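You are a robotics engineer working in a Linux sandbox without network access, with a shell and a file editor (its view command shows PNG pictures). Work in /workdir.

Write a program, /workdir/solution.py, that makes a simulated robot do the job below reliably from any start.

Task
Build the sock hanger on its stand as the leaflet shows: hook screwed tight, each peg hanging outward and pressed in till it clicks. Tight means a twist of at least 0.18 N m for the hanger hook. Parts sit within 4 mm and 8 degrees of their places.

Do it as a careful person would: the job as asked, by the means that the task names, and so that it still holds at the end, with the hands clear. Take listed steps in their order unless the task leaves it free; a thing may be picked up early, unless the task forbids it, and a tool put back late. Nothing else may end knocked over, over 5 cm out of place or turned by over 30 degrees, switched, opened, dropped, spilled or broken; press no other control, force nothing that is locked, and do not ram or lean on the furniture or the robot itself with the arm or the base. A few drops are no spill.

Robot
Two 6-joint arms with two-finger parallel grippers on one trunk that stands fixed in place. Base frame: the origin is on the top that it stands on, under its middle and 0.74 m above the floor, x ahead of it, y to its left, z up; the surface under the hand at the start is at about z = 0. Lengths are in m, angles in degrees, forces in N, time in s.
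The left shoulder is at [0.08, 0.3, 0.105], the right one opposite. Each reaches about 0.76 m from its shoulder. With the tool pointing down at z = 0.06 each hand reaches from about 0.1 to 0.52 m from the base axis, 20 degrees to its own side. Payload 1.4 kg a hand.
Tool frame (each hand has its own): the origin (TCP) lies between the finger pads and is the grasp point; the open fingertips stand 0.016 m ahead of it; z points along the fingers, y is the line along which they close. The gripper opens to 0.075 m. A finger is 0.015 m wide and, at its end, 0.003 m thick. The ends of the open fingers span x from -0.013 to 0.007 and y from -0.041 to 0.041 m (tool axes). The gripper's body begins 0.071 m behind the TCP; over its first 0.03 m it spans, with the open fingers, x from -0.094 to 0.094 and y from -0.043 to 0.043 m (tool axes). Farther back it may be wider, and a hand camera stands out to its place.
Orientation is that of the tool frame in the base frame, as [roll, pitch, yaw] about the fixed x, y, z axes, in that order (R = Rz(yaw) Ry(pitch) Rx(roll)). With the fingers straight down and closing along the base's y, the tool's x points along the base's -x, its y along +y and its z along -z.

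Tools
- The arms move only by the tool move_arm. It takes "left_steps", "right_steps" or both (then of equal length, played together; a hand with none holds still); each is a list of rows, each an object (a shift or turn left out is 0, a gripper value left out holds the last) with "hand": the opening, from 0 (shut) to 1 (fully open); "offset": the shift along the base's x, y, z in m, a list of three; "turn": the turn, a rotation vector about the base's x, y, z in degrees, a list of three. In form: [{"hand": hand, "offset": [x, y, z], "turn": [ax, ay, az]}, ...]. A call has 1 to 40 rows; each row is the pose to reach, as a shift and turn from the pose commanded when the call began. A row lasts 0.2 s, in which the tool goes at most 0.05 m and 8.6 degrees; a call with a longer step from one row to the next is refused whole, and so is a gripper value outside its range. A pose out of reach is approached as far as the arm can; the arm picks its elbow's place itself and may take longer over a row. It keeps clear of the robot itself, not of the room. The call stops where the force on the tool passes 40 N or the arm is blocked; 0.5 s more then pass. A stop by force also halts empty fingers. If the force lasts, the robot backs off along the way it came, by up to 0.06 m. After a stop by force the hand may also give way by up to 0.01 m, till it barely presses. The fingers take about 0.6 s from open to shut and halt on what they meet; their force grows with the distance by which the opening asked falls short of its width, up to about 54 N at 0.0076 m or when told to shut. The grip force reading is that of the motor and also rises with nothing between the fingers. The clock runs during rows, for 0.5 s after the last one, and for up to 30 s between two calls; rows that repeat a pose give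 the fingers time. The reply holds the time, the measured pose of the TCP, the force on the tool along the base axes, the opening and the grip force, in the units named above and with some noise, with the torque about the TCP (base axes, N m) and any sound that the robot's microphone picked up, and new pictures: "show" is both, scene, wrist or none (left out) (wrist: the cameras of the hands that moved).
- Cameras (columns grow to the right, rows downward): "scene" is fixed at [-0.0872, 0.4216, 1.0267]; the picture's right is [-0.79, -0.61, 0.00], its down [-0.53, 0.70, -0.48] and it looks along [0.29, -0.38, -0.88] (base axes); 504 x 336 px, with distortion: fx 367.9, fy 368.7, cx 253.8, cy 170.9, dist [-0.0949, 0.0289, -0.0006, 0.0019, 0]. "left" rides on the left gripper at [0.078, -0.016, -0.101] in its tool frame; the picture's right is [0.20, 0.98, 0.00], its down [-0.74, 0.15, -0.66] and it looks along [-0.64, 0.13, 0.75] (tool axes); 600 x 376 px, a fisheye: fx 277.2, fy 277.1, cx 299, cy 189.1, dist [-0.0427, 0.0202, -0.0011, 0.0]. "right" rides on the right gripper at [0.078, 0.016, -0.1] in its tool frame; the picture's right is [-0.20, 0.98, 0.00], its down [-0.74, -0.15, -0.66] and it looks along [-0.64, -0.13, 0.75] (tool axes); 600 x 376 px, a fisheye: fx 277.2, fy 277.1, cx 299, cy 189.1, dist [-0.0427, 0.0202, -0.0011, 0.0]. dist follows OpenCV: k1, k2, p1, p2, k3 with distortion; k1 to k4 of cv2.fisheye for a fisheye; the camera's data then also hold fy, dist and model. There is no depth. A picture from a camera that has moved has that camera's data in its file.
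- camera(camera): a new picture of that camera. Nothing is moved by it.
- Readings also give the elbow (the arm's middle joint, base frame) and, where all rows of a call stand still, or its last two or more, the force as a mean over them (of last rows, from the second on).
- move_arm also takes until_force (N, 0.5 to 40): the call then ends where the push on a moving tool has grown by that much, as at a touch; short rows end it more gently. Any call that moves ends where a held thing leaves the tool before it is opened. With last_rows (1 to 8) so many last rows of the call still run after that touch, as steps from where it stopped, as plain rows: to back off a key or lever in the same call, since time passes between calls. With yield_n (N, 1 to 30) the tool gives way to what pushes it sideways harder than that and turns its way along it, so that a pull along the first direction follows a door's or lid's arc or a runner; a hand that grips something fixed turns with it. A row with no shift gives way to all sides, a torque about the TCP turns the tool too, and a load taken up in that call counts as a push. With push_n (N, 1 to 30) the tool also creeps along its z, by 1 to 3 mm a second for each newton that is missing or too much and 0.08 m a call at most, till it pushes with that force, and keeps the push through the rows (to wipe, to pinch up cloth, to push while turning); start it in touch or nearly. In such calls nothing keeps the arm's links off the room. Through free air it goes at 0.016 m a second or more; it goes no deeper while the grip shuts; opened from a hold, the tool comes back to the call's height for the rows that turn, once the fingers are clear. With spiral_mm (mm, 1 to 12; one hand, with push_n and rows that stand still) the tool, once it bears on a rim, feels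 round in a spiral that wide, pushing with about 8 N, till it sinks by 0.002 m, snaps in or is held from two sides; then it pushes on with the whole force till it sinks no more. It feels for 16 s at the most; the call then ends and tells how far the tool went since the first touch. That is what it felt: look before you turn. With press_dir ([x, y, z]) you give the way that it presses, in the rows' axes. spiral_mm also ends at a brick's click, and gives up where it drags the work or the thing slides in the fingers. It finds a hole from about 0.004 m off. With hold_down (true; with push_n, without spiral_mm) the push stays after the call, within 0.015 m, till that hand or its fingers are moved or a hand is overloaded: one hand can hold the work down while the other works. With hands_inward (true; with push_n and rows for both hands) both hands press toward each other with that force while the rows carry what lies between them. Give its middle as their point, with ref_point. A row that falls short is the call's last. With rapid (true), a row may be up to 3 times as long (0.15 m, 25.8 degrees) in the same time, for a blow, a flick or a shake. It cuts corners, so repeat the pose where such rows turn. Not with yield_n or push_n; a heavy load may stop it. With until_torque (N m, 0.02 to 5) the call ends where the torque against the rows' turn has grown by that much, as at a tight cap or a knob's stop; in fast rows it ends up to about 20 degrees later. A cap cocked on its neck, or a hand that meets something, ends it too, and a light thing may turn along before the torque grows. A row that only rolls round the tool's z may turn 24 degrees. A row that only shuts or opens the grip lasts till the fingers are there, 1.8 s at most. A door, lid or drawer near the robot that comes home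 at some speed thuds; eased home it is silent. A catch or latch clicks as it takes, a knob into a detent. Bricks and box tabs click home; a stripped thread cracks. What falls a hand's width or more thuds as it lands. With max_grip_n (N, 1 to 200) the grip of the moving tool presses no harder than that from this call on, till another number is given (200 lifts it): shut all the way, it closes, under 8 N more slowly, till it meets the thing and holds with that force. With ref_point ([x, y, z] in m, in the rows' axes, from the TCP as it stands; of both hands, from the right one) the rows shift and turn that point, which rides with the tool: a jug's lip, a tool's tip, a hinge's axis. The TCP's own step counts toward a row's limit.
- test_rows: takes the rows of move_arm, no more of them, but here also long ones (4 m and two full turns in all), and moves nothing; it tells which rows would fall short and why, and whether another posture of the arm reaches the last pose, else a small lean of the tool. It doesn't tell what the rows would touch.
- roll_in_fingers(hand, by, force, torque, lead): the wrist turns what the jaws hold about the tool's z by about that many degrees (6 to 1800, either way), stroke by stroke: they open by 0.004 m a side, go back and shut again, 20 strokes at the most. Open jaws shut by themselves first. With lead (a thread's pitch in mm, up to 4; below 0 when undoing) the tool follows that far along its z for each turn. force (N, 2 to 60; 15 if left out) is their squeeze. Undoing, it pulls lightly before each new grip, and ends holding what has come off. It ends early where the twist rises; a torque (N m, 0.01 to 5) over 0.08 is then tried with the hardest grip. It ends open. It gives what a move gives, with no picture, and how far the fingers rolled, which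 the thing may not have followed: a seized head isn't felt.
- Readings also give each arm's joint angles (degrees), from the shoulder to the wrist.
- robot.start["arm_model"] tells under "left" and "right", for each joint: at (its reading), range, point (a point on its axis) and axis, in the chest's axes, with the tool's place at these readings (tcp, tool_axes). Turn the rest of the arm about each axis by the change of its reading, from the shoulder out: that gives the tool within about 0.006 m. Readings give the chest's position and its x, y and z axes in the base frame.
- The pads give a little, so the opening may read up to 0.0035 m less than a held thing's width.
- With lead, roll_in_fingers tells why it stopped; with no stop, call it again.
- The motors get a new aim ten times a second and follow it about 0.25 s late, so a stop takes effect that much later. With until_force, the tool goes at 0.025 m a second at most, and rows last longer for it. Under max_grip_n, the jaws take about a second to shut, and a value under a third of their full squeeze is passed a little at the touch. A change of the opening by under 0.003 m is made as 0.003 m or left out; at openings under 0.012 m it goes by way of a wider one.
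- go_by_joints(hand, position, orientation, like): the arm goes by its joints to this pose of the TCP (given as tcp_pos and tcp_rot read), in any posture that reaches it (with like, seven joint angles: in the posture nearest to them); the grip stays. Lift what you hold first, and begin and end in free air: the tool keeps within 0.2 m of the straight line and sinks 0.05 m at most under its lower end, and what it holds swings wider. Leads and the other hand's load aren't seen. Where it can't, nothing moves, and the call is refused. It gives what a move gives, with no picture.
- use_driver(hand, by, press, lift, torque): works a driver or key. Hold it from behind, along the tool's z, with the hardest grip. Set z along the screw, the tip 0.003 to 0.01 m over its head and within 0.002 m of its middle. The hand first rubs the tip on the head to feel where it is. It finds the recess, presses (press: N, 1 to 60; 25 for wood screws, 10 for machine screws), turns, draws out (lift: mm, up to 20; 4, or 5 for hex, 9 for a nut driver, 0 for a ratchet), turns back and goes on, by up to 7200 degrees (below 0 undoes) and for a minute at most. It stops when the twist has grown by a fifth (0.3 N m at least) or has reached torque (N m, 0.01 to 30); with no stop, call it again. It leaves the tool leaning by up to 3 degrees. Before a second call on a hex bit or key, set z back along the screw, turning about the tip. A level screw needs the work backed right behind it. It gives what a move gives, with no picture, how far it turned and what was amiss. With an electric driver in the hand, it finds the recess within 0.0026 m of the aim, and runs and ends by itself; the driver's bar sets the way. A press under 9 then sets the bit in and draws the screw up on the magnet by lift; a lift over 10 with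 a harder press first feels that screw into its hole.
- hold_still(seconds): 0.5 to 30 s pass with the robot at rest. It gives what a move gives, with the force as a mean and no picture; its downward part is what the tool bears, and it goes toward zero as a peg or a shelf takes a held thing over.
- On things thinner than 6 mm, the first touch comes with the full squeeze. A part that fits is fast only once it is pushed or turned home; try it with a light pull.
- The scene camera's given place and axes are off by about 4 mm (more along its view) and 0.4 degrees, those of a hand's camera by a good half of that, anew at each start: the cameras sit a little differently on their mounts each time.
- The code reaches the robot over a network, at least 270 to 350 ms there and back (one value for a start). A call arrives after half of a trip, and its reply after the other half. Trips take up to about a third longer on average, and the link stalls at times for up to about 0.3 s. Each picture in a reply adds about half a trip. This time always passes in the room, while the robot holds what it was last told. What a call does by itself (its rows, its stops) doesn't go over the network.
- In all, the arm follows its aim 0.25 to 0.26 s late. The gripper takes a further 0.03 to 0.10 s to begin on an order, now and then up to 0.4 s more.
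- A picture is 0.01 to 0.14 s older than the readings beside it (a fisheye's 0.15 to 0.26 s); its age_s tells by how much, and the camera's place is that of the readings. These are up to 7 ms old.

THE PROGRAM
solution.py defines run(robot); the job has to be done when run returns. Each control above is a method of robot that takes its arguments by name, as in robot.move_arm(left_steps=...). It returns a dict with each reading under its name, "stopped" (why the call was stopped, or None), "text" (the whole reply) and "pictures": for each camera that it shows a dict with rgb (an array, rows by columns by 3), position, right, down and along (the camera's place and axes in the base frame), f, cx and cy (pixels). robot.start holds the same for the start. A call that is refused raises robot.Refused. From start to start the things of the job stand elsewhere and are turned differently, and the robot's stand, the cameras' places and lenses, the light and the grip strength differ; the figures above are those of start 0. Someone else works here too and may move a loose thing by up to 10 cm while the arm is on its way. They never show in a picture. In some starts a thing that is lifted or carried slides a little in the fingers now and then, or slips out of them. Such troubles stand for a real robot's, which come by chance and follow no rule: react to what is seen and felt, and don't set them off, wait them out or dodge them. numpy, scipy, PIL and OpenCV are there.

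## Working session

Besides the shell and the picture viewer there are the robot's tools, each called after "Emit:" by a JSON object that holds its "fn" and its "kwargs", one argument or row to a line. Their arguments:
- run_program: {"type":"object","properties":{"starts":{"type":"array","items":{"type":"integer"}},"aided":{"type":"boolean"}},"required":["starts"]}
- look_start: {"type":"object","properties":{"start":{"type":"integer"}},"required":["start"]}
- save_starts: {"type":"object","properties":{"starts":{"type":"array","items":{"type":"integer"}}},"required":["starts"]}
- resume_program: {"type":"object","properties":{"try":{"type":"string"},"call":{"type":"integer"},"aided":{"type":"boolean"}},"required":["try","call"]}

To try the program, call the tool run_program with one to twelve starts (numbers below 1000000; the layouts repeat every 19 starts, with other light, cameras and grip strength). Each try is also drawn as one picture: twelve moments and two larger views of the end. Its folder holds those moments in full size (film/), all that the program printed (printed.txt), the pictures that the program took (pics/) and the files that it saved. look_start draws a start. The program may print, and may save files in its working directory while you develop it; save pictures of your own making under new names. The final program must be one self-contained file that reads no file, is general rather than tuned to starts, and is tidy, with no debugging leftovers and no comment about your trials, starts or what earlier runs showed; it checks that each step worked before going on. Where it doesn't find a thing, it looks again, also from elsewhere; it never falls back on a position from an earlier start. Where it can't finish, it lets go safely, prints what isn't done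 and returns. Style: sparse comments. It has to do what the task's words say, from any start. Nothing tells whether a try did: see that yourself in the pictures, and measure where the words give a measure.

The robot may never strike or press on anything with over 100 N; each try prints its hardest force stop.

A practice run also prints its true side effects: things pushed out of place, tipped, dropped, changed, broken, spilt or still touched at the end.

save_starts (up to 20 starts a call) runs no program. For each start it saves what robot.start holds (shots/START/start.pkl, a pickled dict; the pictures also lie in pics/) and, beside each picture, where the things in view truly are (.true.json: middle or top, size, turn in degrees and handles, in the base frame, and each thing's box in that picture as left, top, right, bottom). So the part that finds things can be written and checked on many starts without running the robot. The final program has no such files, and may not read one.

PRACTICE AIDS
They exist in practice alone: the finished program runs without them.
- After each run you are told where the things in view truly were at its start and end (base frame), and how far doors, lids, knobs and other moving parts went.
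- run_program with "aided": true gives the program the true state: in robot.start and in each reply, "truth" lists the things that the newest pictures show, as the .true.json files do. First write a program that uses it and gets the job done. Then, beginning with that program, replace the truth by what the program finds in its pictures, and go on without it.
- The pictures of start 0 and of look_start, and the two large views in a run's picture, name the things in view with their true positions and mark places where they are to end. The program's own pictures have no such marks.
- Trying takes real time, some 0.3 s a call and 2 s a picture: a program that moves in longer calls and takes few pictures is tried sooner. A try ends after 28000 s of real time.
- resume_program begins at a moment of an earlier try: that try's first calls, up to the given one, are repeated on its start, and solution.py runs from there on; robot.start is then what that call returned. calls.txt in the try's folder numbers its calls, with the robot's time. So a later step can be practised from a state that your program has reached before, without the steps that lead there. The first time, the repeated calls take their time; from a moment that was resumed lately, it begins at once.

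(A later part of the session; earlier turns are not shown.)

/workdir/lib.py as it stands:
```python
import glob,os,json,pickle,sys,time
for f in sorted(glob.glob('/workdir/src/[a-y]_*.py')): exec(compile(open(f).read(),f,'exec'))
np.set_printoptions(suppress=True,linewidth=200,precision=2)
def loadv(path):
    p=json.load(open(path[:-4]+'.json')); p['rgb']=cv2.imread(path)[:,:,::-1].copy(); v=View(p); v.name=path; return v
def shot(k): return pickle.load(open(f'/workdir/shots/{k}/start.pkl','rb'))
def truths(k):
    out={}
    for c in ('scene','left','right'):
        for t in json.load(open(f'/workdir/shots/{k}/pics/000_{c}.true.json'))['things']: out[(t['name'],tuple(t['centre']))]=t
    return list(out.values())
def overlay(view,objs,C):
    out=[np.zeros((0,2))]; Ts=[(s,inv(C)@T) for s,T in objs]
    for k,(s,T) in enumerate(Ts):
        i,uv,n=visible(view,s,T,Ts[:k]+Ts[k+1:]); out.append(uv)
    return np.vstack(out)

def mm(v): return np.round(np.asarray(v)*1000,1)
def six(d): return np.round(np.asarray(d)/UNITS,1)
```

```bash
cd /workdir && cat src/l_choose.py src/m_job.py
```

```text
# ---------------------------------------------------------------- choosing what goes where, and with which hand

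DETOUR = 8.0


class Planner:
    """Costs of picking and placing one kind of part, in the world as it stands. Goals are (pose, cost) pairs."""

    def __init__(self, world, kind, caution=1.0):
        self.world, self.kind, self.caution, self.known = world, kind, caution, {}
        self.ways = [(hand, grasp) for grasp in kind.grasps for hand in world.hands]

    def cost(self, hand, grasp, T, rise, but=None):
        if (hand, but) not in self.known:
            self.known[hand, but] = obstacles(self.world, hand, [but], False)
        key = hand, grasp, but, T.tobytes()
            c = strain(hand, T @ grasp.T, grasp.open, self.known[hand, but], rise, self.caution)
            self.known[key] = math.inf if c is None else c + 0.2 * abs(hand.chain.solve(T @ grasp.T)[5])

    def in_the_way(self, T):
        """The loose things that a part would touch as it is lowered to T."""
        if T.tobytes() not in self.known:
            path = [(self.kind.shape, raised(T, dz)) for dz in (0, 0.01, 0.02)]
            self.known[T.tobytes()] = {t for t in self.world.things if not t.built and t.hand is None
                                       and Obstacles([(t.shape, t.T)]).gap(path, 0.006) < 0.005 * self.caution}
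        return self.known[T.tobytes()]

    def picking(self, hand, grasp, thing):
        again = sum(h is hand and g.name[:2] == grasp.name[:2] for h, g in thing.tried)
        return self.cost(hand, grasp, thing.T, self.kind.lift, thing) + again

    def placing(self, hand, grasp, goals, thing):
        best, but = (math.inf, None), thing if thing.hand is None and thing.T[2, 3] > 0.065 else None
        for k, (T, extra) in enumerate(() if grasp.rough else goals):
            if extra < best[0] and self.in_the_way(T) <= {thing}:
                best = min(best, (extra + self.cost(hand, grasp, T, self.kind.entry + 0.007, but), k), key=lambda b: b[0])
        return best

    def direct(self, thing, goals):
        best = math.inf, None, None
        for hand, grasp in self.ways:
            if grasp.cost >= best[0]:
                break
            c = math.inf if grasp.rough else grasp.cost + self.picking(hand, grasp, thing)
            if c < best[0]:
                c += self.placing(hand, grasp, goals, thing)[0]
                best = min(best, (c, hand, grasp), key=lambda b: b[0])
        return best

    def best_ways(self, cost, count):
        found = []
        for hand, grasp in self.ways:
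            if len(found) >= count and grasp.cost > sorted(f[0] for f in found)[count - 1]:
                break
            found.append((grasp.cost + cost(hand, grasp), hand, grasp))
        return sorted((f for f in found if f[0] < math.inf), key=lambda f: f[0])[:count]

    def spots(self, thing, rests):
        """Free places on the table, the nearest to the way from the part to the stand first."""
        kind, start = self.kind, (thing.hand.T @ thing.T if thing.hand else thing.T)[:2, 3]
        places = np.mgrid[0.12:0.5:0.035, -0.5:0.55:0.035].reshape(2, -1).T
        length = norm(places - start, axis=1) + norm(places - self.world.stand.T[:2, 3], axis=1)
        around = obstacles(self.world, None, [thing], False)
        for place in places[np.argsort(length)]:
            if around.gap([(ROOM, shift(*place, 0))], 0.01) > 0.001:
                for rest in rests:
                    centred = shift(*(apply(rest, kind.shape.middle) * [-1, -1, 0])) @ rest
                    for yaw in np.arange(0, max(kind.period, 0.1) if rest is kind.rests[0] else 6.2, 20 * DEG):
                        T = flat(*place, 0, yaw) @ centred
                        if around.gap([(kind.shape, T)], 0.026) > 0.025:
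                            yield T

    def relay(self, thing, firsts, goals):
        """Where to set a part down so that a second grasp can take it to a goal."""
        seconds = self.best_ways(lambda hand, grasp: self.placing(hand, grasp, goals, thing)[0], 16)
        best, found = (math.inf, None, None, None), 0

        def cheapest(ways, T):
            out = math.inf, None, None
            for c, hand, grasp in ways:
                if c < out[0]:
                    out = min(out, (c + self.cost(hand, grasp, T, self.kind.lift, thing), hand, grasp), key=lambda b: b[0])
            return out

        for rest in self.kind.rests:
            def usable(ways):
                return [w for w in ways if (rest @ w[2].T)[2, 2] < -0.3 and abs((rest @ w[2].T)[2, 1]) < 0.45]

            ones, twos = usable(firsts), usable(seconds)
            for T in self.spots(thing, [rest]) if ones and twos else ():
                second = cheapest(twos, T)[0]
                if second < best[0]:
                    first, hand, grasp = cheapest(ones, T)
                    found += first < math.inf
                    best = min(best, (first + second, hand, grasp, T), key=lambda b: b[0])
                found += 0.02 * (found > 0)
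                if found > 20:
                    break
            if found:
                break
        return best

    def next_move(self, things, slots, busy):
        """The part, hand, grasp and slot to go on with, and where to set the part down on the way, if need be."""
        if not things:
            raise Trouble(f"a {self.kind.name} can't be found")
        plans = [[self.direct(t, goals) for goals in slots.values()] for t in things]
        costs = np.minimum(DETOUR, [[p[0] for p in row] for row in plans])
        pairs = list(zip(*linear_sum_assignment(costs)))

        def urgency(pair):
            near = norm((things[pair[0]].middle() - self.world.stand.middle())[:2])
            return 100 * (costs[pair] >= DETOUR) + 0.3 * costs[pair] + 10 * min(near, 0.25) + (plans[pair[0]][pair[1]][1] is not busy)

        for i, j in sorted(pairs, key=urgency):
            thing, slot, (_, hand, grasp), spot = things[i], list(slots)[j], plans[i][j], None
            if hand is None:
                firsts = self.best_ways(lambda hand, grasp: self.picking(hand, grasp, thing), 16)
                _, hand, grasp, spot = self.relay(thing, firsts, slots[slot])
            if hand:
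                return thing, hand, grasp, slot, spot
        raise Trouble(f"no way to get the next {self.kind.name} to its place")


# ---------------------------------------------------------------- putting parts in their places

class Builder(Skills):
    def __init__(self, robot):
        super().__init__(robot)
        self.filled, self.twist = {}, 0.0

    def place(self, kind, slot):
        """Where a part belongs, going by the parts under it as they were last seen."""
        if kind is HUBS:
            return self.world.stand.T @ shift(0, 0, 0.070)
        hub = self.filled[HUBS, 0].T
        hub = flat(*hub[:3, 3], yaw_of(hub))
        if kind is ARMS:
            return hub @ flat(0, 0, 0.020, slot * 45 * DEG) @ shift(0.030, 0, 0)
        if kind is PEGS:
            arm = self.filled[ARMS, slot].T
            return flat(*apply(arm, (0.0905, 0, 0.0145)), yaw_of(arm))
        return hub @ shift(0, 0, 0.032 if kind is COVERS else 0.050)

    def variants(self, kind):
        """The ways in which a part may be offered to its place, with their costs."""
        if kind is PEGS:
            return [(np.eye(4), 0.0), (pose((-0.0004, 0, 0), rot((0, -5 * DEG, 0))), 2.0)]
        count, phase = {HUBS: (4, self.twist), COVERS: (12, 0), HOOKS: (24, 0)}.get(kind, (1, 0))
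        return [(flat(0, 0, 0, phase + k * 2 * math.pi / count), 0.0) for k in range(count)]

    def goals(self, kind, slot):
        return [(self.place(kind, slot) @ V, extra) for V, extra in self.variants(kind)]

    def empty(self, kind):
        return [slot for slot in range(kind.count) if (kind, slot) not in self.filled]

    def bearing(self, hand):
        x, y = (self.world.stand.T[:3, 3] - hand.chain.base)[:2]
        return math.atan2(y, x)

    def proud(self, hand, place):
        tip = hand.thing.kind.tip
        return (apply(hand.T @ hand.thing.T, tip) - apply(place, tip))[2]

    def seat(self, hand, place):
        """Lowers the held part into its place, or lifts it out again; place() tells where that now is."""
        thing = hand.thing
        kind = thing.kind

        def tool(dz):
            return raised(place() @ inv(thing.T), dz)

        def height(reply):
            self.look(hand, reply)
            return self.proud(hand, place())

        away = between(hand.T, tool(kind.entry))
        if norm(away[:3]) > 0.015 or norm(away[3:]) > 8 * DEG:
            height(self.travel(hand, self.above(hand, tool(kind.entry), 0.012), picture=True))
        height(hand.go(tool(kind.entry + 0.005), picture=True))
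        tip = apply(thing.T, kind.tip)
        hand.settle(tool(kind.entry + 0.004), (0.7, 0.7, 3), tip)
        level, reach = kind.entry, 0.0055
        for _ in range(8):
            dz, drift = max(level - reach, kind.proud - 0.002), np.zeros(3)
            now = height(hand.go(tool(dz), 0.003, True, picture=True))
            for radius, turns in ((0.0025, 3), (0.0045, 6)):
                if now > max(level - 0.002, kind.proud + 0.0015):
                    now = height(hand.wiggle(pose(-drift) @ tool(dz), radius, tip, 1.5 * DEG, turns, picture=True))
                    drift = np.clip(0.7 * hand.miss(tool(dz), tip), -0.002, 0.002) * (1, 1, 0)
            if now < kind.proud + 0.0015:
                return True
            if now > level - 0.002:
                break
            level, reach = now, 0.009
        hand.go(self.above(hand, tool(kind.entry), 0.009), 0.005)
        return False

    def fit(self, hand, slot):
        """Brings the held part home. The hub's square foot can't be seen, so it is tried both ways round."""
        thing = hand.thing
        kind = thing.kind
        for _ in range(6 if kind in (HUBS, PEGS) else 4):
            grasp, goals = thing.hold(), self.goals(kind, slot)
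            if kind is HOOKS:
                goals = [(T, abs(wrap(heading_of(T @ grasp.T) - self.bearing(hand) - 45 * DEG)) / (15 * DEG)) for T, _ in goals]
            choice = Planner(self.world, kind, 0.2).placing(hand, grasp, goals, thing)[1]
            if choice is None:
                break
            variant = self.variants(kind)[choice][0]
            if self.seat(hand, lambda: self.place(kind, slot) @ variant):
                return
            self.twist = 45 * DEG - self.twist
        raise Trouble(f"the {kind.name} does not go in")

    def start_thread(self, hand):
        """Gives the hook its first part turn, as far round as the hand gets."""
        T, centre, angle = raised(hand.T, -0.0015), self.place(HOOKS, 0)[:3, 3], 0.0
        while angle > -100 * DEG and hand.room(raised(swung(T, centre, angle - 10 * DEG), 0.012)) > 3 * DEG:
            angle -= 10 * DEG
        hand.sweep(T, centre, angle)

    def release(self, hand, spread=SEATED):
        """Lets go, rises and looks how the part has come to rest."""
        grasp = hand.thing.grasp
        hand.send([hand.read])
        thing = hand.let_go()
        hand.grip(grasp.open)
        reply = hand.go(self.above(hand, hand.T, 0.03), 0.01, picture=True)
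        thing.askew = True
        self.locate(hand, thing, reply, spread)
        return thing

    def set_down(self, hand, spot):
        """A standing peg is leant a little toward its block, so that it can't rock over that way as it settles."""
        thing = hand.thing
        if thing.kind is PEGS and tilt_of(spot) < DEG:
            spot = spot @ shift(0.014, 0, -0.052) @ pose(R=rot((0, -1.5 * DEG, 0))) @ shift(-0.014, 0, 0.052)
        self.look(hand, self.travel(hand, self.above(hand, spot @ inv(thing.T), 0.018), picture=True))
        T = spot @ inv(thing.T)
        hand.go(raised(T, 0.007))
        hand.settle(raised(T, 0.006), (3, 3, 2), tries=2)
        hand.go(raised(T, -0.004), 0.003, True)
        self.release(hand, doubt(2, 2, 1.5, 1.5, 1.5, 2))
        thing.T, thing.askew = thing.kind.rested(thing.T), False

    def put_aside(self, hand):
        thing, planner = hand.thing, Planner(self.world, hand.thing.kind, 0.5)
        hand.go(self.above(hand, hand.T, 0.02))
        grasp = thing.hold()
        for spot in planner.spots(thing, thing.kind.rests):
            if planner.cost(hand, grasp, spot, 0.03) < 2.5:
                return self.set_down(hand, spot)
        raise Trouble(f"no room to set the {thing.kind.name} down")

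    def is_home(self, thing, slot):
        kind = thing.kind
        D = inv(self.place(kind, slot)) @ thing.T
        turned = kind in (ARMS, PEGS) and abs(yaw_of(D)) > 8 * DEG
        return norm(D[:2, 3]) < 0.003 and abs(D[2, 3]) < kind.proud + 0.003 and tilt_of(D) < 8 * DEG and not turned

    def adopt(self, kind):
        """Counts as built the parts that are seen to sit in their places. Tells whether there were any."""
        found = [(slot, t) for slot in self.empty(kind) for t in self.world.of(kind, False) if self.is_home(t, slot)]
        for slot, thing in found:
            thing.built, thing.cov, thing.tried, self.filled[kind, slot] = True, SEATED if thing.cov is None else thing.cov, [], thing
        return bool(found)

    def step(self, kind):
        """Moves one part of a kind to its place, or to where it can be taken better."""
        if self.adopt(kind):
            return
        slots = {slot: self.goals(kind, slot) for slot in self.empty(kind)}
        thing, hand, grasp, slot, spot = Planner(self.world, kind).next_move(self.world.of(kind, False), slots, self.busy)
        thing.tried.append((hand, grasp))
        self.use(hand)
        self.pick(hand, thing, grasp)
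        if spot is not None:
            return self.set_down(hand, spot)
        self.fit(hand, slot)
        if kind is HOOKS:
            self.start_thread(hand)
        self.release(hand)
        if not self.adopt(kind):
            raise Trouble(f"the {kind.name} does not sit right")
```

```bash
cd /workdir && cat src/n_fasten.py src/o_run.py src/z_dev.py; cat exp/e6.py; cat mock.py; cat lg.sh
```

```text
# ---------------------------------------------------------------- screwing the hook on, pressing the pegs in

QUARTER = math.pi / 2
WRENCH = [hook_grasp(quarter, 50) for quarter in range(4)]
PITCH = 0.0015
TIGHT = 0.42  # N m as read: the 0.18 asked for, the joints' friction and a margin
PUSHES = [Grasp((0, 0, 0), heading, tilt, 0, lean_cost(tilt, 15), 0,
                shift(*(rot(UP * heading * DEG) @ (0.006 * math.cos(tilt * DEG) * np.sign(tilt + 1), 0, 0.0072))) @ shift(0.001, 0, 0))
          for heading in range(0, 360, 30) for tilt in range(-10, 71, 10)]
HOLDS = [Grasp(rot(UP * (heading + side) * DEG) @ (-27, 0, 3.8), heading, tilt, 0, lean_cost(tilt, 50) + abs(side) / 100, 0)
         for heading in range(0, 360, 15) for side in (0, 50, -50) for tilt in range(30, 81, 10)]


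def upright(T):
    return flat(*T[:3, 3], yaw_of(T))


class Fastener(Builder):
    def swing(self, hand):
        """How far to either side of its bearing a hand can swing round the hook."""
        hook = self.filled[HOOKS, 0]
        around = obstacles(self.world, hand, [hook], False)
        for half in range(0, 56, 4):
            for side in (1, -1):
                T = flat(*hook.T[:3, 3], self.bearing(hand) + side * half * DEG) @ WRENCH[0].T
                if hand.room(T) < 3 * DEG or around.gap(hand.shapes(T, STROKE)) < 0.008:
                    return (half - 4) * DEG
        return 52 * DEG

    @contextlib.contextmanager
    def wrench_hand(self):
        """The hand that gets farthest round the hook; it lets go and rises whatever happens."""
        hand = max(self.hands, key=lambda h: (self.swing(h), h is self.busy))
        self.use(hand)
        try:
            yield hand
        finally:
            hand.send([hand.read])
            hand.grip(STROKE)
            hand.go(self.above(hand, hand.T, 0.02))

    def straddle(self, hand, high, near, check):
        """Puts the open fingers round the hook's ring, heading at most a quarter turn short of high."""
        hook = self.filled[HOOKS, 0]
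        heading = high - (high - yaw_of(hook.T)) % QUARTER
        grasp = WRENCH[round((heading - yaw_of(hook.T)) / QUARTER) % 4]
        T, centre = upright(hook.T) @ grasp.T, hook.T[:3, 3]
        if near:
            turn = wrap(heading - heading_of(hand.T))
            reply = hand.sweep(swung(T, centre, -turn), centre, turn, opening=STROKE, picture=check)
        else:
            reply = self.travel(hand, T, STROKE, check)
        if check:
            self.locate(hand, hook, reply, doubt(1, 1, 1, 1.5, 1.5, 2 if near else 4))
            T = upright(hook.T) @ grasp.T
            hand.settle(T, (1.2, 1.2, 3), tries=2)
        return T, grasp

    def tighten(self, hand, T, grasp, low):
        """Turns on in small steps with the hardest grip. Tells whether the hook took the twist."""
        centre, firm = self.filled[HOOKS, 0].T[:3, 3], 0
        angle = wrap(heading_of(hand.T) - heading_of(T))
        while firm < 2 and angle > wrap(low - heading_of(T)) and hand.opening < grasp.width + 0.004:
            hand.sweep(swung(T, centre, angle), centre, -6 * DEG, opening=0.0)
            angle, firm = angle - 6 * DEG, firm + 1 if hand.torque[2] > TIGHT else 0
        hand.send([hand.read])
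        hand.grip(STROKE)
        return firm == 2

    def screw(self):
        """Quarter turns, gripping the ring by its faces and by its rim in turn."""
        hook = self.filled[HOOKS, 0]
        with self.wrench_hand() as hand:
            high = self.bearing(hand) + self.swing(hand)
            low, stiff = high - 100 * DEG, False
            for stroke in range(45):
                T, grasp = self.straddle(hand, high, stroke > 0, stiff or stroke % 3 == 0)
                before = heading_of(hand.T)
                reply = hand.sweep(T, hook.T[:3, 3], wrap(low - heading_of(T)), opening=grasp.width - 0.004, until_torque=0.3)
                stiff = bool(reply["stopped"]) or hand.torque[2] > 0.3
                tight = stiff and self.tighten(hand, T, grasp, low)
                turned = wrap(heading_of(hand.T) - before)
                hook.T = flat(*hook.T[:2, 3], hook.T[2, 3] + PITCH * turned / (2 * math.pi), yaw_of(hook.T) + turned)
                if tight:
                    self.locate(hand, hook, None, doubt(1, 1, 1.5, 1.5, 1.5, 4))
                    if hook.T[2, 3] > self.place(HOOKS, 0)[2, 3] + 0.003:
                        raise Trouble("the hook is stiff before it is down")
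                    hook.fast = True
                    return
        raise Trouble("the hook does not get tight")

    def skew(self):
        """How far the hanger has turned in the play that it has in the stand."""
        heads = [apply(inv(self.world.stand.T) @ arm.T, (0.0905, 0, 0)) for arm in self.world.of(ARMS)]
        return float(np.mean([wrap(math.atan2(y, x), 45 * DEG) for x, y, _ in heads]))

    def straighten(self):
        """Turns the hanger, by its hook, to the middle of that play."""
        if abs(self.skew()) < 1.0 * DEG:
            return
        with self.wrench_hand() as hand:
            T, grasp = self.straddle(hand, self.bearing(hand) + 45 * DEG, False, True)
            centre, angle = self.filled[HOOKS, 0].T[:3, 3], 0.0
            self.look(hand, hand.grip(grasp.width - 0.003, picture=True))
            for _ in range(4):
                if abs(self.skew()) > 0.6 * DEG and abs(hand.torque[2]) < 0.2:
                    angle -= np.clip(self.skew(), -2 * DEG, 2 * DEG)
                    self.look(hand, hand.go(swung(T, centre, angle), touching=True, picture=True))

    def pushes(self, hand, slot):
        """The ways for a hand to press a peg: cost, grasp, and the hand's shapes and bones there."""
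        peg, around, ways = self.filled[PEGS, slot], obstacles(self.world, hand, other=False), []
        far = max(0.0, norm((peg.T[:3, 3] - hand.chain.base)[:2]) - 0.35)
        for grasp in PUSHES:
            T = raised(upright(peg.T) @ grasp.T, 0.003)
            cost = strain(hand, T, 0.0, around, 0.015)
            if cost is not None and hand.room(raised(T, -0.05 - 0.25 * far)) > DEG:
                q = hand.chain.solve(T)
                again = sum(1 + (g.name[1] == grasp.name[1]) for h, g in peg.tried if h is hand)
                ways.append((cost + grasp.cost + 0.3 * abs(q[5]) + 15 * far + again, grasp, hand.shapes(T, 0.0), hand.bones(q)))
        return sorted(ways, key=lambda w: w[0])[:12]

    def plan_pressing(self, slots):
        """The hand to press, the pose in which the other holds the hanger down, and a grasp for each slot it is to do."""
        ways = {(hand, slot): self.pushes(hand, slot) for hand in self.hands for slot in slots}
        plans, least = [], dict.fromkeys(slots, math.inf)
        for hand in self.hands:
            holder = self.other(hand)
            around, holds = obstacles(self.world, holder, other=False), []
            for grasp in HOLDS if any(ways[hand, slot] for slot in slots) else ():
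                T = self.place(COVERS, 0) @ grasp.T
                cost = strain(holder, raised(T, 0.003), 0.0, around, 0.02)
                if cost is not None:
                    holds.append((cost + grasp.cost, T))
            for cost, T in sorted(holds, key=lambda h: h[0])[:30]:
                body, bones, chosen = Obstacles(holder.shapes(T, 0.0)), holder.bones(holder.chain.solve(T)), {}
                for slot in slots:
                    for way in ways[hand, slot]:
                        if cdist(way[3], bones).min() > ARMS_APART and body.gap(way[2], 0.031, 0.03) > 0.03:
                            chosen[slot], least[slot] = way, min(least[slot], way[0])
                            break
                plans.append((cost, hand, T, chosen))
        best = -math.inf, None
        for cost, hand, T, chosen in plans:
            good = {slot: way for slot, way in chosen.items() if way[0] < least[slot] + 1.5}
            worth = sum(4 + least[slot] - way[0] for slot, way in good.items()) - cost
            if good and worth > best[0]:
                best = worth, (hand, T, {slot: way[1] for slot, way in good.items()})
        if best[1] is None:
            raise Trouble("no way to press the last pegs")
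        return best[1]

    def hold_down(self, hand, T):
        local = inv(self.place(COVERS, 0)) @ T
        self.look(hand, self.travel(hand, self.above(hand, T, 0.02), 0.0, picture=True))
        T = self.place(COVERS, 0) @ local
        hand.go(raised(T, 0.005))
        hand.bear(T, 4.0)

    def press(self, hand, slot, grasp):
        """Pushes on a peg's block with the shut fingers till it snaps in."""
        peg = self.filled[PEGS, slot]

        def tool():
            place = self.place(PEGS, slot)
            return flat(*place[:2, 3], max(peg.T[2, 3], place[2, 3] + 0.002), yaw_of(place)) @ grasp.T

        peg.tried.append((hand, grasp))
        self.locate(hand, peg, self.travel(hand, self.above(hand, tool(), 0.018), 0.0, picture=True), SEATED)
        if not self.is_home(peg, slot):
            raise Lost(peg, "does not sit right")
        hand.go(raised(tool(), 0.005))
        hand.settle(raised(tool(), 0.004), (1, 1, 3), apply(inv(grasp.T), (0, 0, 0.0072)), 2)
        snaps = hand.snaps
        try:
            hand.bear(tool(), 30.0)
        finally:
            hand.send(hand.steps(hand.read))
            reply = hand.go(self.above(hand, hand.T, 0.02), 0.01, picture=True)
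        peg.fast = hand.snaps > snaps
        self.look(hand, reply)

    def press_pegs(self):
        """One hand holds the hanger down, or it would tip; the other presses the pegs that it gets at."""
        hand, hold, grasps = self.plan_pressing([slot for slot in range(PEGS.count) if not self.filled[PEGS, slot].fast])
        holder = self.other(hand)
        self.use(holder)
        try:
            self.hold_down(holder, hold)
            for slot in sorted(grasps, key=lambda slot: wrap(yaw_of(self.place(PEGS, slot)) - heading_of(hold))):
                self.press(hand, slot, grasps[slot])
        finally:
            holder.go(self.above(holder, holder.T, 0.025), 0.01)
        self.use(holder)
        if not all(self.filled[PEGS, slot].fast for slot in grasps):
            raise Trouble("a peg did not click")


# ---------------------------------------------------------------- the whole job

class Job(Fastener):
    def __init__(self, robot):
        super().__init__(robot)
        self.ready = self.straight = False
        self.hunts = 0

    def begin(self):
        self.survey()
        if len(self.world.fixtures()) < 3:
            raise Trouble("the stand, the leaflet or the peg rack can't be found")
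        for hand in self.hands:
            self.park(hand)
        for hand in self.hands:
            self.use(hand)
            self.get_bearings(hand)
        self.ready = True

    def to_do(self):
        """What is left, in the leaflet's order: words, action and arguments."""
        steps = [] if self.ready else [("finding the parts", self.begin)]
        for kind in KINDS:
            if self.empty(kind):
                steps.append((f"placing {len(self.empty(kind))} {kind.name}(s)", self.step, kind))
            loose = kind.count - sum(t.fast for t in self.world.of(kind))
            if kind is HOOKS and loose:
                steps.append(("tightening the hook", self.screw))
            if kind is PEGS and loose:
                steps.append((f"pressing {loose} peg(s) in", self.press_pegs))
        return steps if self.straight else steps + [("straightening the hanger", self.finish)]

    def finish(self):
        self.straighten()
        self.straight = True

    def recover(self):
        """Frees the hands and looks for what is missing."""
        for hand in self.hands:
            if hand.thing:
                self.put_aside(hand)
        if self.ready and self.world.missing() and self.hunts < 3:
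            self.hunt((self.world.lost or [self.world.stand])[-1].middle())
            self.hunts = self.hunts + 1 if self.world.missing() else 0

    def work(self):
        failures = 0
        for _ in range(90):
            if not self.to_do() or failures > 8:
                return
            try:
                self.recover()
                _, action, *args = self.to_do()[0]
                action(*args)
                failures = 0
            except Trouble as trouble:
                failures += 1
                print(f"Setback: {trouble}.")
                if isinstance(trouble, Lost):
                    self.world.lose(trouble.thing)
                    self.filled = {key: t for key, t in self.filled.items() if t is not trouble.thing}
                    self.hunts = 0

    def leave(self):
        """Sets down whatever is held and takes the hands away."""
        for hand in sorted(self.hands, key=lambda h: h is not self.busy):
            for _ in range(3):
                with contextlib.suppress(Trouble):
                    if hand.thing:
                        self.put_aside(hand)
                    self.park(hand)
                    break
            if hand.thing:
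                with contextlib.suppress(Trouble):
                    hand.go(raised(hand.T, -lowest([(hand.thing.shape, hand.T @ hand.thing.T)])), 0.005, True, until_force=6)
                hand.grip(STROKE)
                with contextlib.suppress(Trouble):
                    hand.go(self.above(hand, hand.T, 0.06))


def run(robot):
    job = Job(robot)
    for hand in job.hands:
        hand.find_fingers(robot.start)
    try:
        job.work()
    finally:
        job.leave()
    left = [step[0] for step in job.to_do()]
    print("Not done: " + ", ".join(left) + "." if left else "The sock hanger is built.")


# ================================================================ DEV ONLY
import pickle, time, os, traceback
np.set_printoptions(suppress=True, linewidth=200, precision=2)
CALLS = [0]
T0 = time.time()
def mm(v): return np.round(np.asarray(v) * 1000, 1)
def six(d): return np.round(np.asarray(d) / UNITS, 1)
def log(*a): print('[%d]' % CALLS[0], *a, flush=True)
class Proxy:
    def __init__(self, robot): self.r = robot; self.start = robot.start; self.Refused = robot.Refused; self.last = robot.start; self.truth = None
    def __getattr__(self, name):
        f = getattr(self.r, name)
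        def call(**kw):
            CALLS[0] += 1
            r = f(**kw); self.last = r
            extra = [l for l in r['text'].split('\n') if not l.startswith(('time', 'left_', 'right_', 'chest', 'left joints', 'right joints', 'head pan'))]
            if (extra or r['stopped']) and name != 'camera': log('   ', name, 'stopped:', r['stopped'], extra)
            if r.get('truth'): self.truth = r['truth']
            return r
        return call
def thing_name(t): return t.kind.name if t.kind else {STAND: 'stand', RACK: 'rack', LEAFLET: 'leaf'}[t.shape]
_look = Skills.look
def dev_look(self, hand, *a, **kw):
    t0 = time.time(); bodies = _look(self, hand, *a, **kw); view, eye = self.seen
    log('look', hand.name, 'eye', six(eye.off()), ' '.join('%s%s:%.2f/%d%s' % ('*' if b.held else '', thing_name(t), b.score, b.seen, str(six(b.off())).replace('  ', ' ') if (b.held or (t.kind and not t.built and t.racked is None)) else '') for t, b in bodies.items() if b.seen), '%.1fs' % (time.time() - t0))
    im = cv2.resize(view.rgb[:, :, ::-1], None, fx=2, fy=2, interpolation=cv2.INTER_CUBIC)
    m = cv2.resize(view.free, None, fx=2, fy=2, interpolation=cv2.INTER_NEAREST) == 0
    im[m] = im[m] * 0.8 + 25
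    bl = [Body(t.shape, t.T) for t in self.world.standing() if t not in bodies]
    for b, parts in zip(bodies.values(), edge_points(view, eye, list(bodies.values()), bl)):
        for p in parts:
            for u, v in p[2]: cv2.circle(im, (int((u * 2 + .5) * 16), int((v * 2 + .5) * 16)), 10, (255, 0, 255) if b.held else (0, 0, 255), -1, cv2.LINE_AA, 4)
    os.makedirs('ov', exist_ok=True); cv2.imwrite('ov/%04d_%s.jpg' % (CALLS[0], hand.name), im[::-1, ::-1], [1, 85])
    pickle.dump((hand.name, hand.mount, hand.width(), hand.q, hand.lash, hand.read, eye.T, eye.prior, [(thing_name(t), b.T, b.held, b.score, b.seen, t.built) for t, b in bodies.items()]), open('ov/%04d.pkl' % CALLS[0], 'wb'))
    return bodies
Skills.look = dev_look
def singletons():
    out = {}
    for k, v in globals().items():
        if isinstance(v, (Shape, Kind)) or (isinstance(v, type) and v.__module__ == Shape.__module__): out[k] = v
    return out
def save(job, name):
    S = {id(v): k for k, v in singletons().items()}; S[id(job.robot)] = 'ROBOT'; memo = {}
    def enc(o):
        if id(o) in S: return ('@', S[id(o)])
        if type(o).__module__ == Shape.__module__:
            if id(o) not in memo:
                memo[id(o)] = None; memo[id(o)] = (type(o).__name__, {k: enc(v) for k, v in o.__dict__.items() if k != 'seen'})
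            return ('#', id(o))
        if isinstance(o, (list, tuple)): return ('L' if isinstance(o, list) else 'T', [enc(v) for v in o])
        if isinstance(o, dict): return ('D', [(enc(k), enc(v)) for k, v in o.items()])
        return ('=', o)
    root = enc(job)
    pickle.dump((root, memo, CALLS[0]), open('ck_%04d.pkl' % CALLS[0], 'wb')); log('CHECKPOINT', name, 'real %.0fs' % (time.time() - T0), 'sim', job.robot.last.get('time'))
def load(path, robot):
    root, memo, n = pickle.load(open(path, 'rb')); S = singletons(); S['ROBOT'] = robot
    objs = {k: object.__new__(S[c]) for k, (c, _) in memo.items()}
    def dec(o):
        t, v = o
        return S[v] if t == '@' else objs[v] if t == '#' else [dec(x) for x in v] if t == 'L' else tuple(dec(x) for x in v) if t == 'T' else {dec(a): dec(b) for a, b in v} if t == 'D' else v
    for k, (c, d) in memo.items(): objs[k].__dict__.update({a: dec(b) for a, b in d.items()})
    CALLS[0] = n
    return dec(root)
def state(hand, T=None, point=(0, 0, 0), tag=''):
    log(tag, hand.name, 'pos', mm(apply(hand.T, point)), 'miss', mm(hand.miss(T, point)) if T is not None else '', 'rot', six(between(T, hand.T))[3:] if T is not None else '', 'F', hand.force, 'M', hand.torque, 'open', mm(hand.opening), 'room %.0f' % (hand.chain.room(hand.q) / DEG))
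def wrap_method(cls, name, after=None, before=None):
    f = getattr(cls, name)
    def g(self, *a, **k):
        if before: before(self, *a, **k)
        r = f(self, *a, **k)
        if after: after(self, r, *a, **k)
        return r
    setattr(cls, name, g)
def gname(g): return '%s/%d/%d' % (np.round(g.name[0]).astype(int).tolist(), g.name[1], g.name[2])
def brief(T): return '%s yaw %.1f tilt %.1f' % (mm(T[:3, 3]), yaw_of(T) / DEG, tilt_of(T) / DEG)
wrap_method(Planner, 'next_move', lambda s, r, *a: log('PLAN', s.kind.name, mm(r[0].middle()), r[1].name, gname(r[2]), 'slot', r[3], '' if r[4] is None else 'RELAY ' + brief(r[4])))
wrap_method(Builder, 'proud', lambda s, r, hand, place: log('   part off', six(between(place, hand.T @ hand.thing.T)), 'tip %.1f' % (r * 1000), 'F', hand.force, 'M', hand.torque, 'lag', six(between(hand.sent, hand.read))[:3]))
wrap_method(Builder, 'release', lambda s, r, *a: log('   released', r.kind.name, brief(r.T)))
wrap_method(Hand, 'wiggle', before=lambda s, *a, **k: log('   wiggle'))
def joints(hand, tag):
    q = hand.chain.solve(hand.sent); q0 = hand.chain.solve(hand.read)
    log(tag, 'true', mm(hand.T[:3, 3]), 'lag', mm(hand.read[:3, 3] - hand.sent[:3, 3]), np.round(rotvec(hand.read[:3, :3] @ hand.sent[:3, :3].T) / DEG, 1), 'dq', None if q is None or q0 is None else np.round((q0 - q) / DEG, 2), 'F', hand.force, 'M', hand.torque)
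# the final program with logging
def after_home(s,r,t,slot):
    d=between(s.place(t.kind,slot),t.T)
    if norm(d[:3])<0.02: log('   HOME?',t.kind.name,slot,six(d),r)
wrap_method(Builder,'is_home',after_home)
wrap_method(Hand,'take',lambda s,r,t,g,T: log('   took',t.kind.name,six(between(g.T,inv(T))),'open',mm(s.opening)))
_fh=Skills.follow_held
def fh(s,view,eye,hand,others):
    b=hand.thing.taken; r=_fh(s,view,eye,hand,others)
    if hand.thing.taken is not b: log('   SLID',six(between(inv(b),inv(hand.thing.taken))),'%.2f'%r.score)
    return r
Skills.follow_held=fh
_go=Hand.go; BEAR=[None]
def go(s,T,*a,**k):
    r=_go(s,T,*a,**k)
    if BEAR[0] is not None: log('   bear',s.name,'depth',mm(BEAR[0][2,3]-T[2,3]),'miss',mm(s.miss(BEAR[0])),'F',s.force)
    return r
Hand.go=go
_bear=Hand.bear
def bear(s,T,f):
    BEAR[0]=T
    try: _bear(s,T,f)
    finally: BEAR[0]=None
Hand.bear=bear
wrap_method(Hand,'sweep',lambda s,r,T,c,a,**k: a<0 and log('   sweep %.0f'%(a/DEG),'Mz',s.torque[2],'open',mm(s.opening),'F',s.force))
wrap_method(Fastener,'straddle',lambda s,r,*a: log('STROKE',gname(r[1]),'z',mm(s.filled[HOOKS,0].T[2,3]-s.place(HOOKS,0)[2,3])))
wrap_method(Fastener,'tighten',lambda s,r,*a: log('TIGHTEN',r))
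wrap_method(Fastener,'skew',lambda s,r: log('SKEW %.2f'%(r/DEG),'Mz',s.busy.torque[2]))
wrap_method(Fastener,'plan_pressing',lambda s,r,*a: log('PRESS',r[0].name,{k:gname(g) for k,g in r[2].items()},'hold',mm(r[1][:3,3]-s.world.stand.T[:3,3]),round(heading_of(r[1])/DEG),round(180-tilt_of(r[1])/DEG)))
wrap_method(Fastener,'press',lambda s,r,h,slot,g: log('PRESSED',slot,s.filled[PEGS,slot].fast))
wrap_method(World,'add',before=lambda s,t: log('   ADD',t.kind.name,brief(t.T),'sure %.2f'%t.sure,'askew' if t.askew else ''))
wrap_method(World,'lose',before=lambda s,t: log('LOSE',t.kind.name,brief(t.T)))
STAGE=[None]
def stage(job):
    t=job.to_do(); name=t[0][0].translate({ord(c):None for c in '0123456789'}) if t else 'end'
    if name!=STAGE[0]:
        STAGE[0]=name; save(job,name)
        if job.ready and job.empty(HUBS):
            for t in job.world.fixtures()+job.world.things: log('  ',thing_name(t),mm(t.middle()),round(yaw_of(t.T)/DEG),round(t.sure,2))
wrap_method(Job,'recover',before=stage)
def ended(job,r):
    save(job,'end'); log('stand',brief(job.world.stand.T))
    for (k,s),t in job.filled.items(): log('  ',k.name,s,brief(t.T))
wrap_method(Job,'leave',ended)
_run=run
def run(robot): _run(Proxy(robot))
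# kinematic stand-in for the robot, to catch Python errors and planning dead ends
from sim import *
exec(open('/workdir/src/z_dev.py').read()); Skills.look=_look
_save=save; save=lambda *a:None
exec(open('/workdir/exp/e6.py').read())
class Mock:
    class Refused(Exception): pass
    def __init__(s,k):
        s.start=shot(k); s.job=None; s.state=dict(s.start); s.cmd={}; s.turned=0; s.rows=0; s.calls=0; s.floor={}
    def camera(s,camera): return s.state
    def move_arm(s,show=None,until_torque=None,until_force=None,**kw):
        (key,rows),=kw.items(); name=key[:-6]; hand=s.job.hands[name=='right']; assert 0<len(rows)<=40
        T0=s.cmd.get(name,hand.sent); prev=T0; st=dict(s.state); st['stopped']=None; st['text']='time'; s.rows+=len(rows)+2.5; s.calls+=1
        if until_torque and s.turned>=5: rows=rows[:2]; st['stopped']='torque'
        for r in rows:
            T=pose(T0[:3,3]+r['offset'],rot(np.array(r['turn'])*DEG)@T0[:3,:3]); d=between(prev,T)
            if norm(d[:3])>0.05 or norm(d[3:])>8.6*DEG: raise s.Refused('step %s'%six(d))
            prev=T
        s.cmd[name]=T; F=0
        if BEAR[0] is not None and T[2,3]<BEAR[0][2,3]:
            F=(BEAR[0][2,3]-T[2,3])*600; T=raised(T,BEAR[0][2,3]-T[2,3])
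            if F>19: st['text']='heard: snap'
        if hand.thing and SEAT[0] is not None:
            P=T@hand.thing.T; G=SEAT[0](); low=G[2,3]+hand.thing.kind.proud*.8
            if P[2,3]<low and norm((P-G)[:2,3])<.006: T=raised(T,low-P[2,3])
        q=hand.chain.solve(T); assert q is not None
        if hand.chain.room(q)<0: log('OUT OF RANGE',name,np.round(q/DEG))
        J=np.array(st[name+'_joint angles'],float); J[hand.chain.use]=q/DEG; st[name+'_joint angles']=J
        st[name+'_tcp_pos']=T[:3,3]; st[name+'_tcp_rot']=Rotation.from_matrix(T[:3,:3]).as_euler('xyz',degrees=True); st[name+'_force']=[0,0,F]
        if 'hand' in rows[-1]: st[name+'_grip_width']=max(rows[-1]['hand']*STROKE,WIDTH[0])
        s.turned+=until_torque is not None
        st[name+'_torque']=[0,0,0.5 if s.turned>5 and s.job.filled[HOOKS,0].fast==False else 0]
        s.state=st; return st
WIDTH=[0]; SEAT=[None]
wrap_method(Builder,'seat',before=lambda s,h,p: SEAT.__setitem__(0,p))
_pick=Skills.pick
def pick(s,hand,thing,grasp): WIDTH[0]=grasp.width-0.001; _pick(s,hand,thing,grasp)
Skills.pick=pick
wrap_method(Hand,'let_go',lambda s,r: WIDTH.__setitem__(0,0))
def look(s,hand,reply=None,focus=None,spread=None):
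    if not focus: return {}
    if focus.kind is HOOKS and focus.built and s.robot.r.turned>5: focus.T[2,3]=s.place(HOOKS,0)[2,3]
    b=focus.body(SEATED); b.score,b.seen=1,100
    return {focus:b}
Skills.look=look
if __name__=='__main__':
  for k in map(int,sys.argv[1:]):
    j0=setup(k); m=Mock(k); job=Job(Proxy(m)); m.job=job; w=job.world
    w.__dict__.update({a:b for a,b in j0.world.__dict__.items() if a!='hands'})
    for h in job.hands: job.park(h)
    job.ready=True; t0=time.time()
    _skew=Fastener.skew
    job.skew=lambda: (_skew(job),2*DEG)[1]
    job.work(); job.leave(); print('RESULT',k,[t[0] for t in job.to_do()],m.calls,'calls',m.rows*0.2,'s',round(time.time()-t0))
#!/bin/bash
# compact log: lg.sh run [grep-v pattern]
sed -E 's/ (stand|leaf|rack|peg|hook|hub|arm|cover):[0-9.]+\/[0-9]+( |$)/ /g; s/ (stand|leaf|rack|peg|hook|hub|arm|cover):[0-9.]+\/[0-9]+( |$)/ /g; s/ (stand|leaf|rack|peg|hook|hub|arm|cover):[0-9.]+\/[0-9]+( |$)/ /g; s/  +/ /g' runs/$1*/printed.txt | grep -v "head pan" | cut -c1-170
```

```bash
cd /workdir && cat sim.py ed.py t28.py dev.py | head -120; ls runs | tail -8; ls runs/016_start24/pics | tail -5; ./lg.sh 016_start24 | grep -n -E "PLAN|Setback|LOSE|ADD|released" | tail -60
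```

```text
from lib import *
class R: pass
FIX=pickle.load(open('/workdir/fix.pkl','rb'))
def setup(k,upto=None):
    """A Job with the world taken from the truth; kinds in upto are built."""
    r=R(); r.start=shot(k); job=Job(r); w=job.world
    S,L=FIX[k]; w.stand,w.leaflet=Thing(STAND,S),Thing(LEAFLET,L); w.sides=S[1,3]+np.array([-.71,.62])
    for t in truths(k):
        T=flat(*t['centre'][:2],0,t['yaw']*DEG)
        if t['name']=='hanger arm': w.things.append(Thing(ARM,T@shift(-.0458,0,0),ARMS))
        if t['name']=='hanger hub': w.things.append(Thing(HUB,T,HUBS))
        if t['name']=='hub cover': w.things.append(Thing(COVER,T,COVERS))
        if t['name']=='hanger hook': w.rack=Thing(RACK,raised(T,.008)@inv(HOOK_ON_RACK))
    w.things += [Thing(PEG, w.rack.T @ L, PEGS) for L in PEGS_IN_RACK] + [Thing(HOOK, w.rack.T @ HOOK_ON_RACK, HOOKS)]
    for kind in upto or ():
        for s,t in enumerate(w.of(kind)[:kind.count]):
            t.T=job.place(kind,s); t.built=True; job.filled[kind,s]=t
    return job
def sub(path, old, new, count=1):
    path='/workdir/src/'+path if '/' not in path else path
    s=open(path).read()
    assert s.count(old)>=1, (path, old)
    if count==1: assert s.count(old)==1, (path, old, s.count(old))
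    open(path,'w').write(s.replace(old,new))
from dev import *
class R: pass
r=R(); r.start=shot(2)
job=load('runs/014_start2/ck_0091.pkl',r); w=job.world
for t in w.fixtures()+w.things: print(thing_name(t),mm(t.middle()),round(yaw_of(t.T)/DEG),round(t.sure,2))
from lib import *
exec(open('/workdir/src/z_dev.py').read())
def looks(run):
    """(call, picture path, record) for every look of a run; record = name,mount,width,q,lash,read,eyeT,prior,items"""
    run=glob.glob('/workdir/runs/%s*'%run)[0]; out=[]
    pics=[(p,np.array(json.load(open(p[:-4]+'.json'))['position'])) for p in sorted(glob.glob(run+'/pics/*_left.png')+glob.glob(run+'/pics/*_right.png'))]
    for f in sorted(glob.glob(run+'/ov/*.pkl')):
        d=pickle.load(open(f,'rb')); name,read=d[0],d[5]
        want=apply(read,(0.078,0.016 if name=='right' else -0.016,-0.1005))
        c=[(norm(p[1]-want),k) for k,p in enumerate(pics) if name in p[0]][:3]
        if not c: continue
        k=next((k for e,k in c if e<0.003),None)
        if k is None: continue
        out.append((int(f[-8:-4]),pics[k][0],d)); pics=pics[k+1:]
    return out
013_start1
013_start2
014_start1
014_start2
015_start20
015_start21
016_start24
016_start32
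620_right.png
621_right.json
621_right.png
622_right.json
622_right.png
180:[154] PLAN arm [199.5 333.2 7.3] left [38, 0, 2]/0/20 slot 6 
193:[168] released arm [401.8 39.8 89.3] yaw 45.2 tilt 0.1
196:[168] PLAN cover [ 430.6 -462. 9.2] right [0, 0, 6]/330/25 slot 0 
213:[189] released cover [380.1 17.7 102.9] yaw 75.0 tilt 0.1
216:[189] PLAN hook [ 507.6 -288.5 52.8] right [0, 8, 55]/90/40 slot 0 
228:[207] released hook [380.5 18.8 129. ] yaw -100.2 tilt 0.7
297:[280] PLAN peg [ 336.8 -216.2 42. ] right [3, 0, 2]/180/25 slot 1 
320:[303] released peg [261.1 20.8 107.1] yaw 179.5 tilt 0.9
322:[303] PLAN peg [ 287.1 -208.7 42.2] right [3, 0, 2]/180/25 slot 2 
333:[317] released peg [294.4 -64.3 106.6] yaw -135.6 tilt 0.9
335:[317] PLAN peg [ 424.2 -302.6 42. ] right [0, 0, 0]/90/25 slot 4 
346:[334] released peg [463.1 -69.2 106.7] yaw -46.6 tilt 0.4
348:[334] PLAN peg [ 325.3 -287.3 42.2] right [0, 0, 0]/90/25 slot 3 
359:[347] released peg [ 377.4 -101.6 106.8] yaw -90.3 tilt 0.3
361:[347] PLAN peg [ 374.6 -295. 42.1] right [0, 0, 0]/90/45 slot 5 
390:Setback: the peg is not where it was.
391:[376] LOSE peg [500.4 24.2 109.5] yaw 3.3 tilt 4.8
393:[377] ADD peg [502.2 28.4 104.4] yaw -5.9 tilt 9.2 sure 0.25 askew
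395:[377] PLAN peg [513.9 24.2 86.4] left [0, 0, 0]/270/35 slot 6 
412:[398] released peg [464.8 102.7 106.9] yaw 45.2 tilt 1.1
414:[398] PLAN peg [ 435.1 -231.7 42. ] right [0, 0, 0]/90/45 slot 5 
431:[418] released peg [501.4 23.7 107.3] yaw 0.8 tilt 1.5
433:[418] PLAN peg [ 385.3 -223.5 42. ] right [3, 0, 2]/180/25 slot 0 RELAY [ 301. -160.4 52. ] yaw 120.0 tilt 0.0
439:[430] released peg [ 305.6 -162.4 51.9] yaw 118.1 tilt 2.3
440:[430] PLAN peg [ 299.2 -151.7 33.7] left [3, 0, 2]/180/25 slot 0 
443:Setback: the peg is not where it was.
444:[434] LOSE peg [ 310.4 -174.2 52. ] yaw 120.9 tilt 0.0
449:[441] ADD peg [ 303.8 -166.2 52. ] yaw 120.3 tilt 0.2 sure 0.44 
450:[444] ADD peg [ 306.7 -175. 52. ] yaw 110.9 tilt 0.0 sure 0.29 
451:[450] PLAN peg [ 297.8 -155.8 33.7] left [3, 0, 2]/180/25 slot 0 
453:Setback: the peg is not where it was.
454:[452] LOSE peg [ 303.8 -166.2 52. ] yaw 120.3 tilt 0.2
458:[456] ADD peg [ 307.9 -177.1 45.9] yaw 131.0 tilt 18.2 sure 0.49 askew
459:[456] PLAN peg [ 302.1 -162.8 30.4] right [0, 0, 0]/270/25 slot 0 
461:Setback: the peg is not where it was.
462:[458] LOSE peg [ 307.9 -177.1 45.9] yaw 131.0 tilt 18.2
465:[460] ADD peg [ 310. -182.1 39.8] yaw 148.8 tilt 36.7 sure 0.65 askew
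466:[460] PLAN peg [ 301.1 -165.3 29. ] right [0, 0, 0]/270/25 slot 0 
468:Setback: the peg is not where it was.
469:[461] LOSE peg [ 310. -182.1 39.8] yaw 148.8 tilt 36.7
471:[462] ADD peg [ 316.5 -191.3 8.5] yaw 123.5 tilt 64.8 sure 0.57 askew
472:[462] PLAN peg [ 307.5 -171.6 11.5] right [17, 0, 2]/180/55 slot 7 RELAY [ 237. -115. 52.] yaw 180.0 tilt 0.0
478:Setback: the peg is not where it was.
479:[475] LOSE peg [ 241.3 -112.7 52.6] yaw 180.0 tilt 0.5
487:[494] ADD peg [ 243.3 -133.8 53.3] yaw -170.8 tilt 35.2 sure 0.64 askew
488:[494] PLAN peg [ 234.1 -125.4 35.3] right [3, 0, 2]/180/25 slot 7 RELAY [ 237. -115. 52.] yaw 180.0 tilt 0.0
491:Setback: the peg is not where it was.
492:[497] LOSE peg [ 241.1 -134.8 47.8] yaw -176.3 tilt 27.2
500:[516] ADD peg [ 245.9 -132.3 52.1] yaw -169.6 tilt 34.8 sure 0.60 askew
501:[516] PLAN peg [ 236.1 -124.1 34.3] right [3, 0, 2]/180/25 slot 7 RELAY [ 271.3 -154.1 52. ] yaw 160.0 tilt 0.0
504:Setback: the peg was missed by the fingers.
505:[525] LOSE peg [ 247.1 -131.1 46.5] yaw -176.2 tilt 21.3
513:[544] ADD peg [ 236.9 -137.5 56.4] yaw -171.0 tilt 35.3 sure 0.60 askew
514:[544] PLAN peg [ 227.7 -129. 38.4] right [3, 0, 2]/180/25 slot 7 RELAY [ 271.3 -154.1 52. ] yaw 160.0 tilt 0.0
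517:Setback: the peg is not where it was.
518:[547] LOSE peg [ 236.7 -137.1 51.9] yaw -176.8 tilt 27.9
526:[566] ADD peg [ 258.2 -121.4 48.5] yaw -164.4 tilt 24.9 sure 0.66 askew
527:[566] PLAN peg [ 243.1 -117.8 33.1] right [0, 0, 0]/270/15 slot 0 
529:Setback: the peg is not where it was.
530:[567] LOSE peg [ 258.2 -121.4 48.5] yaw -164.4 tilt 24.9
```

```bash
cd /workdir && ls runs/016_start24/ov | grep -E "^04[3-7].*jpg"; python3 mont.py /tmp/m.png 2 0.7 0 runs/016_start24/ov/0462_*.jpg runs/016_start24/ov/046[3-9]_*.jpg runs/016_start24/ov/0470_*.jpg; cat mont.py
```

```text
0430_right.jpg
0432_left.jpg
0434_left.jpg
0435_left.jpg
0436_left.jpg
0438_left.jpg
0440_right.jpg
0452_left.jpg
0453_left.jpg
0454_left.jpg
0456_left.jpg
0458_right.jpg
0459_right.jpg
0460_right.jpg
0461_right.jpg
0462_right.jpg
0463_right.jpg
0465_right.jpg
0470_right.jpg
0475_right.jpg
0476_right.jpg
0477_right.jpg
0479_right.jpg
import sys,cv2,numpy as np,os
# usage: mont.py out cols scale rot files...
out,cols,sc,rot=sys.argv[1],int(sys.argv[2]),float(sys.argv[3]),int(sys.argv[4])
ims=[]
for f in sys.argv[5:]:
    crop=None
    if '@' in f: f,c=f.split('@'); crop=list(map(int,c.split(',')))
    im=cv2.imread(f)
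    if crop: im=im[crop[1]:crop[3],crop[0]:crop[2]]
    if rot and 'scene' not in f: im=im[::-1,::-1]
    im=cv2.resize(im,None,fx=sc,fy=sc,interpolation=cv2.INTER_CUBIC if sc>=1 else cv2.INTER_AREA)
    cv2.putText(im,os.path.basename(f)[:-4],(4,14),0,0.5,(0,255,255),1); ims.append(im)
H=max(i.shape[0] for i in ims);W=max(i.shape[1] for i in ims)
ims=[cv2.copyMakeBorder(i,0,H-i.shape[0],0,W-i.shape[1],0) for i in ims]
while len(ims)%cols: ims.append(ims[0]*0)
cv2.imwrite(out,np.vstack([np.hstack(ims[r:r+cols]) for r in range(0,len(ims),cols)]))
```

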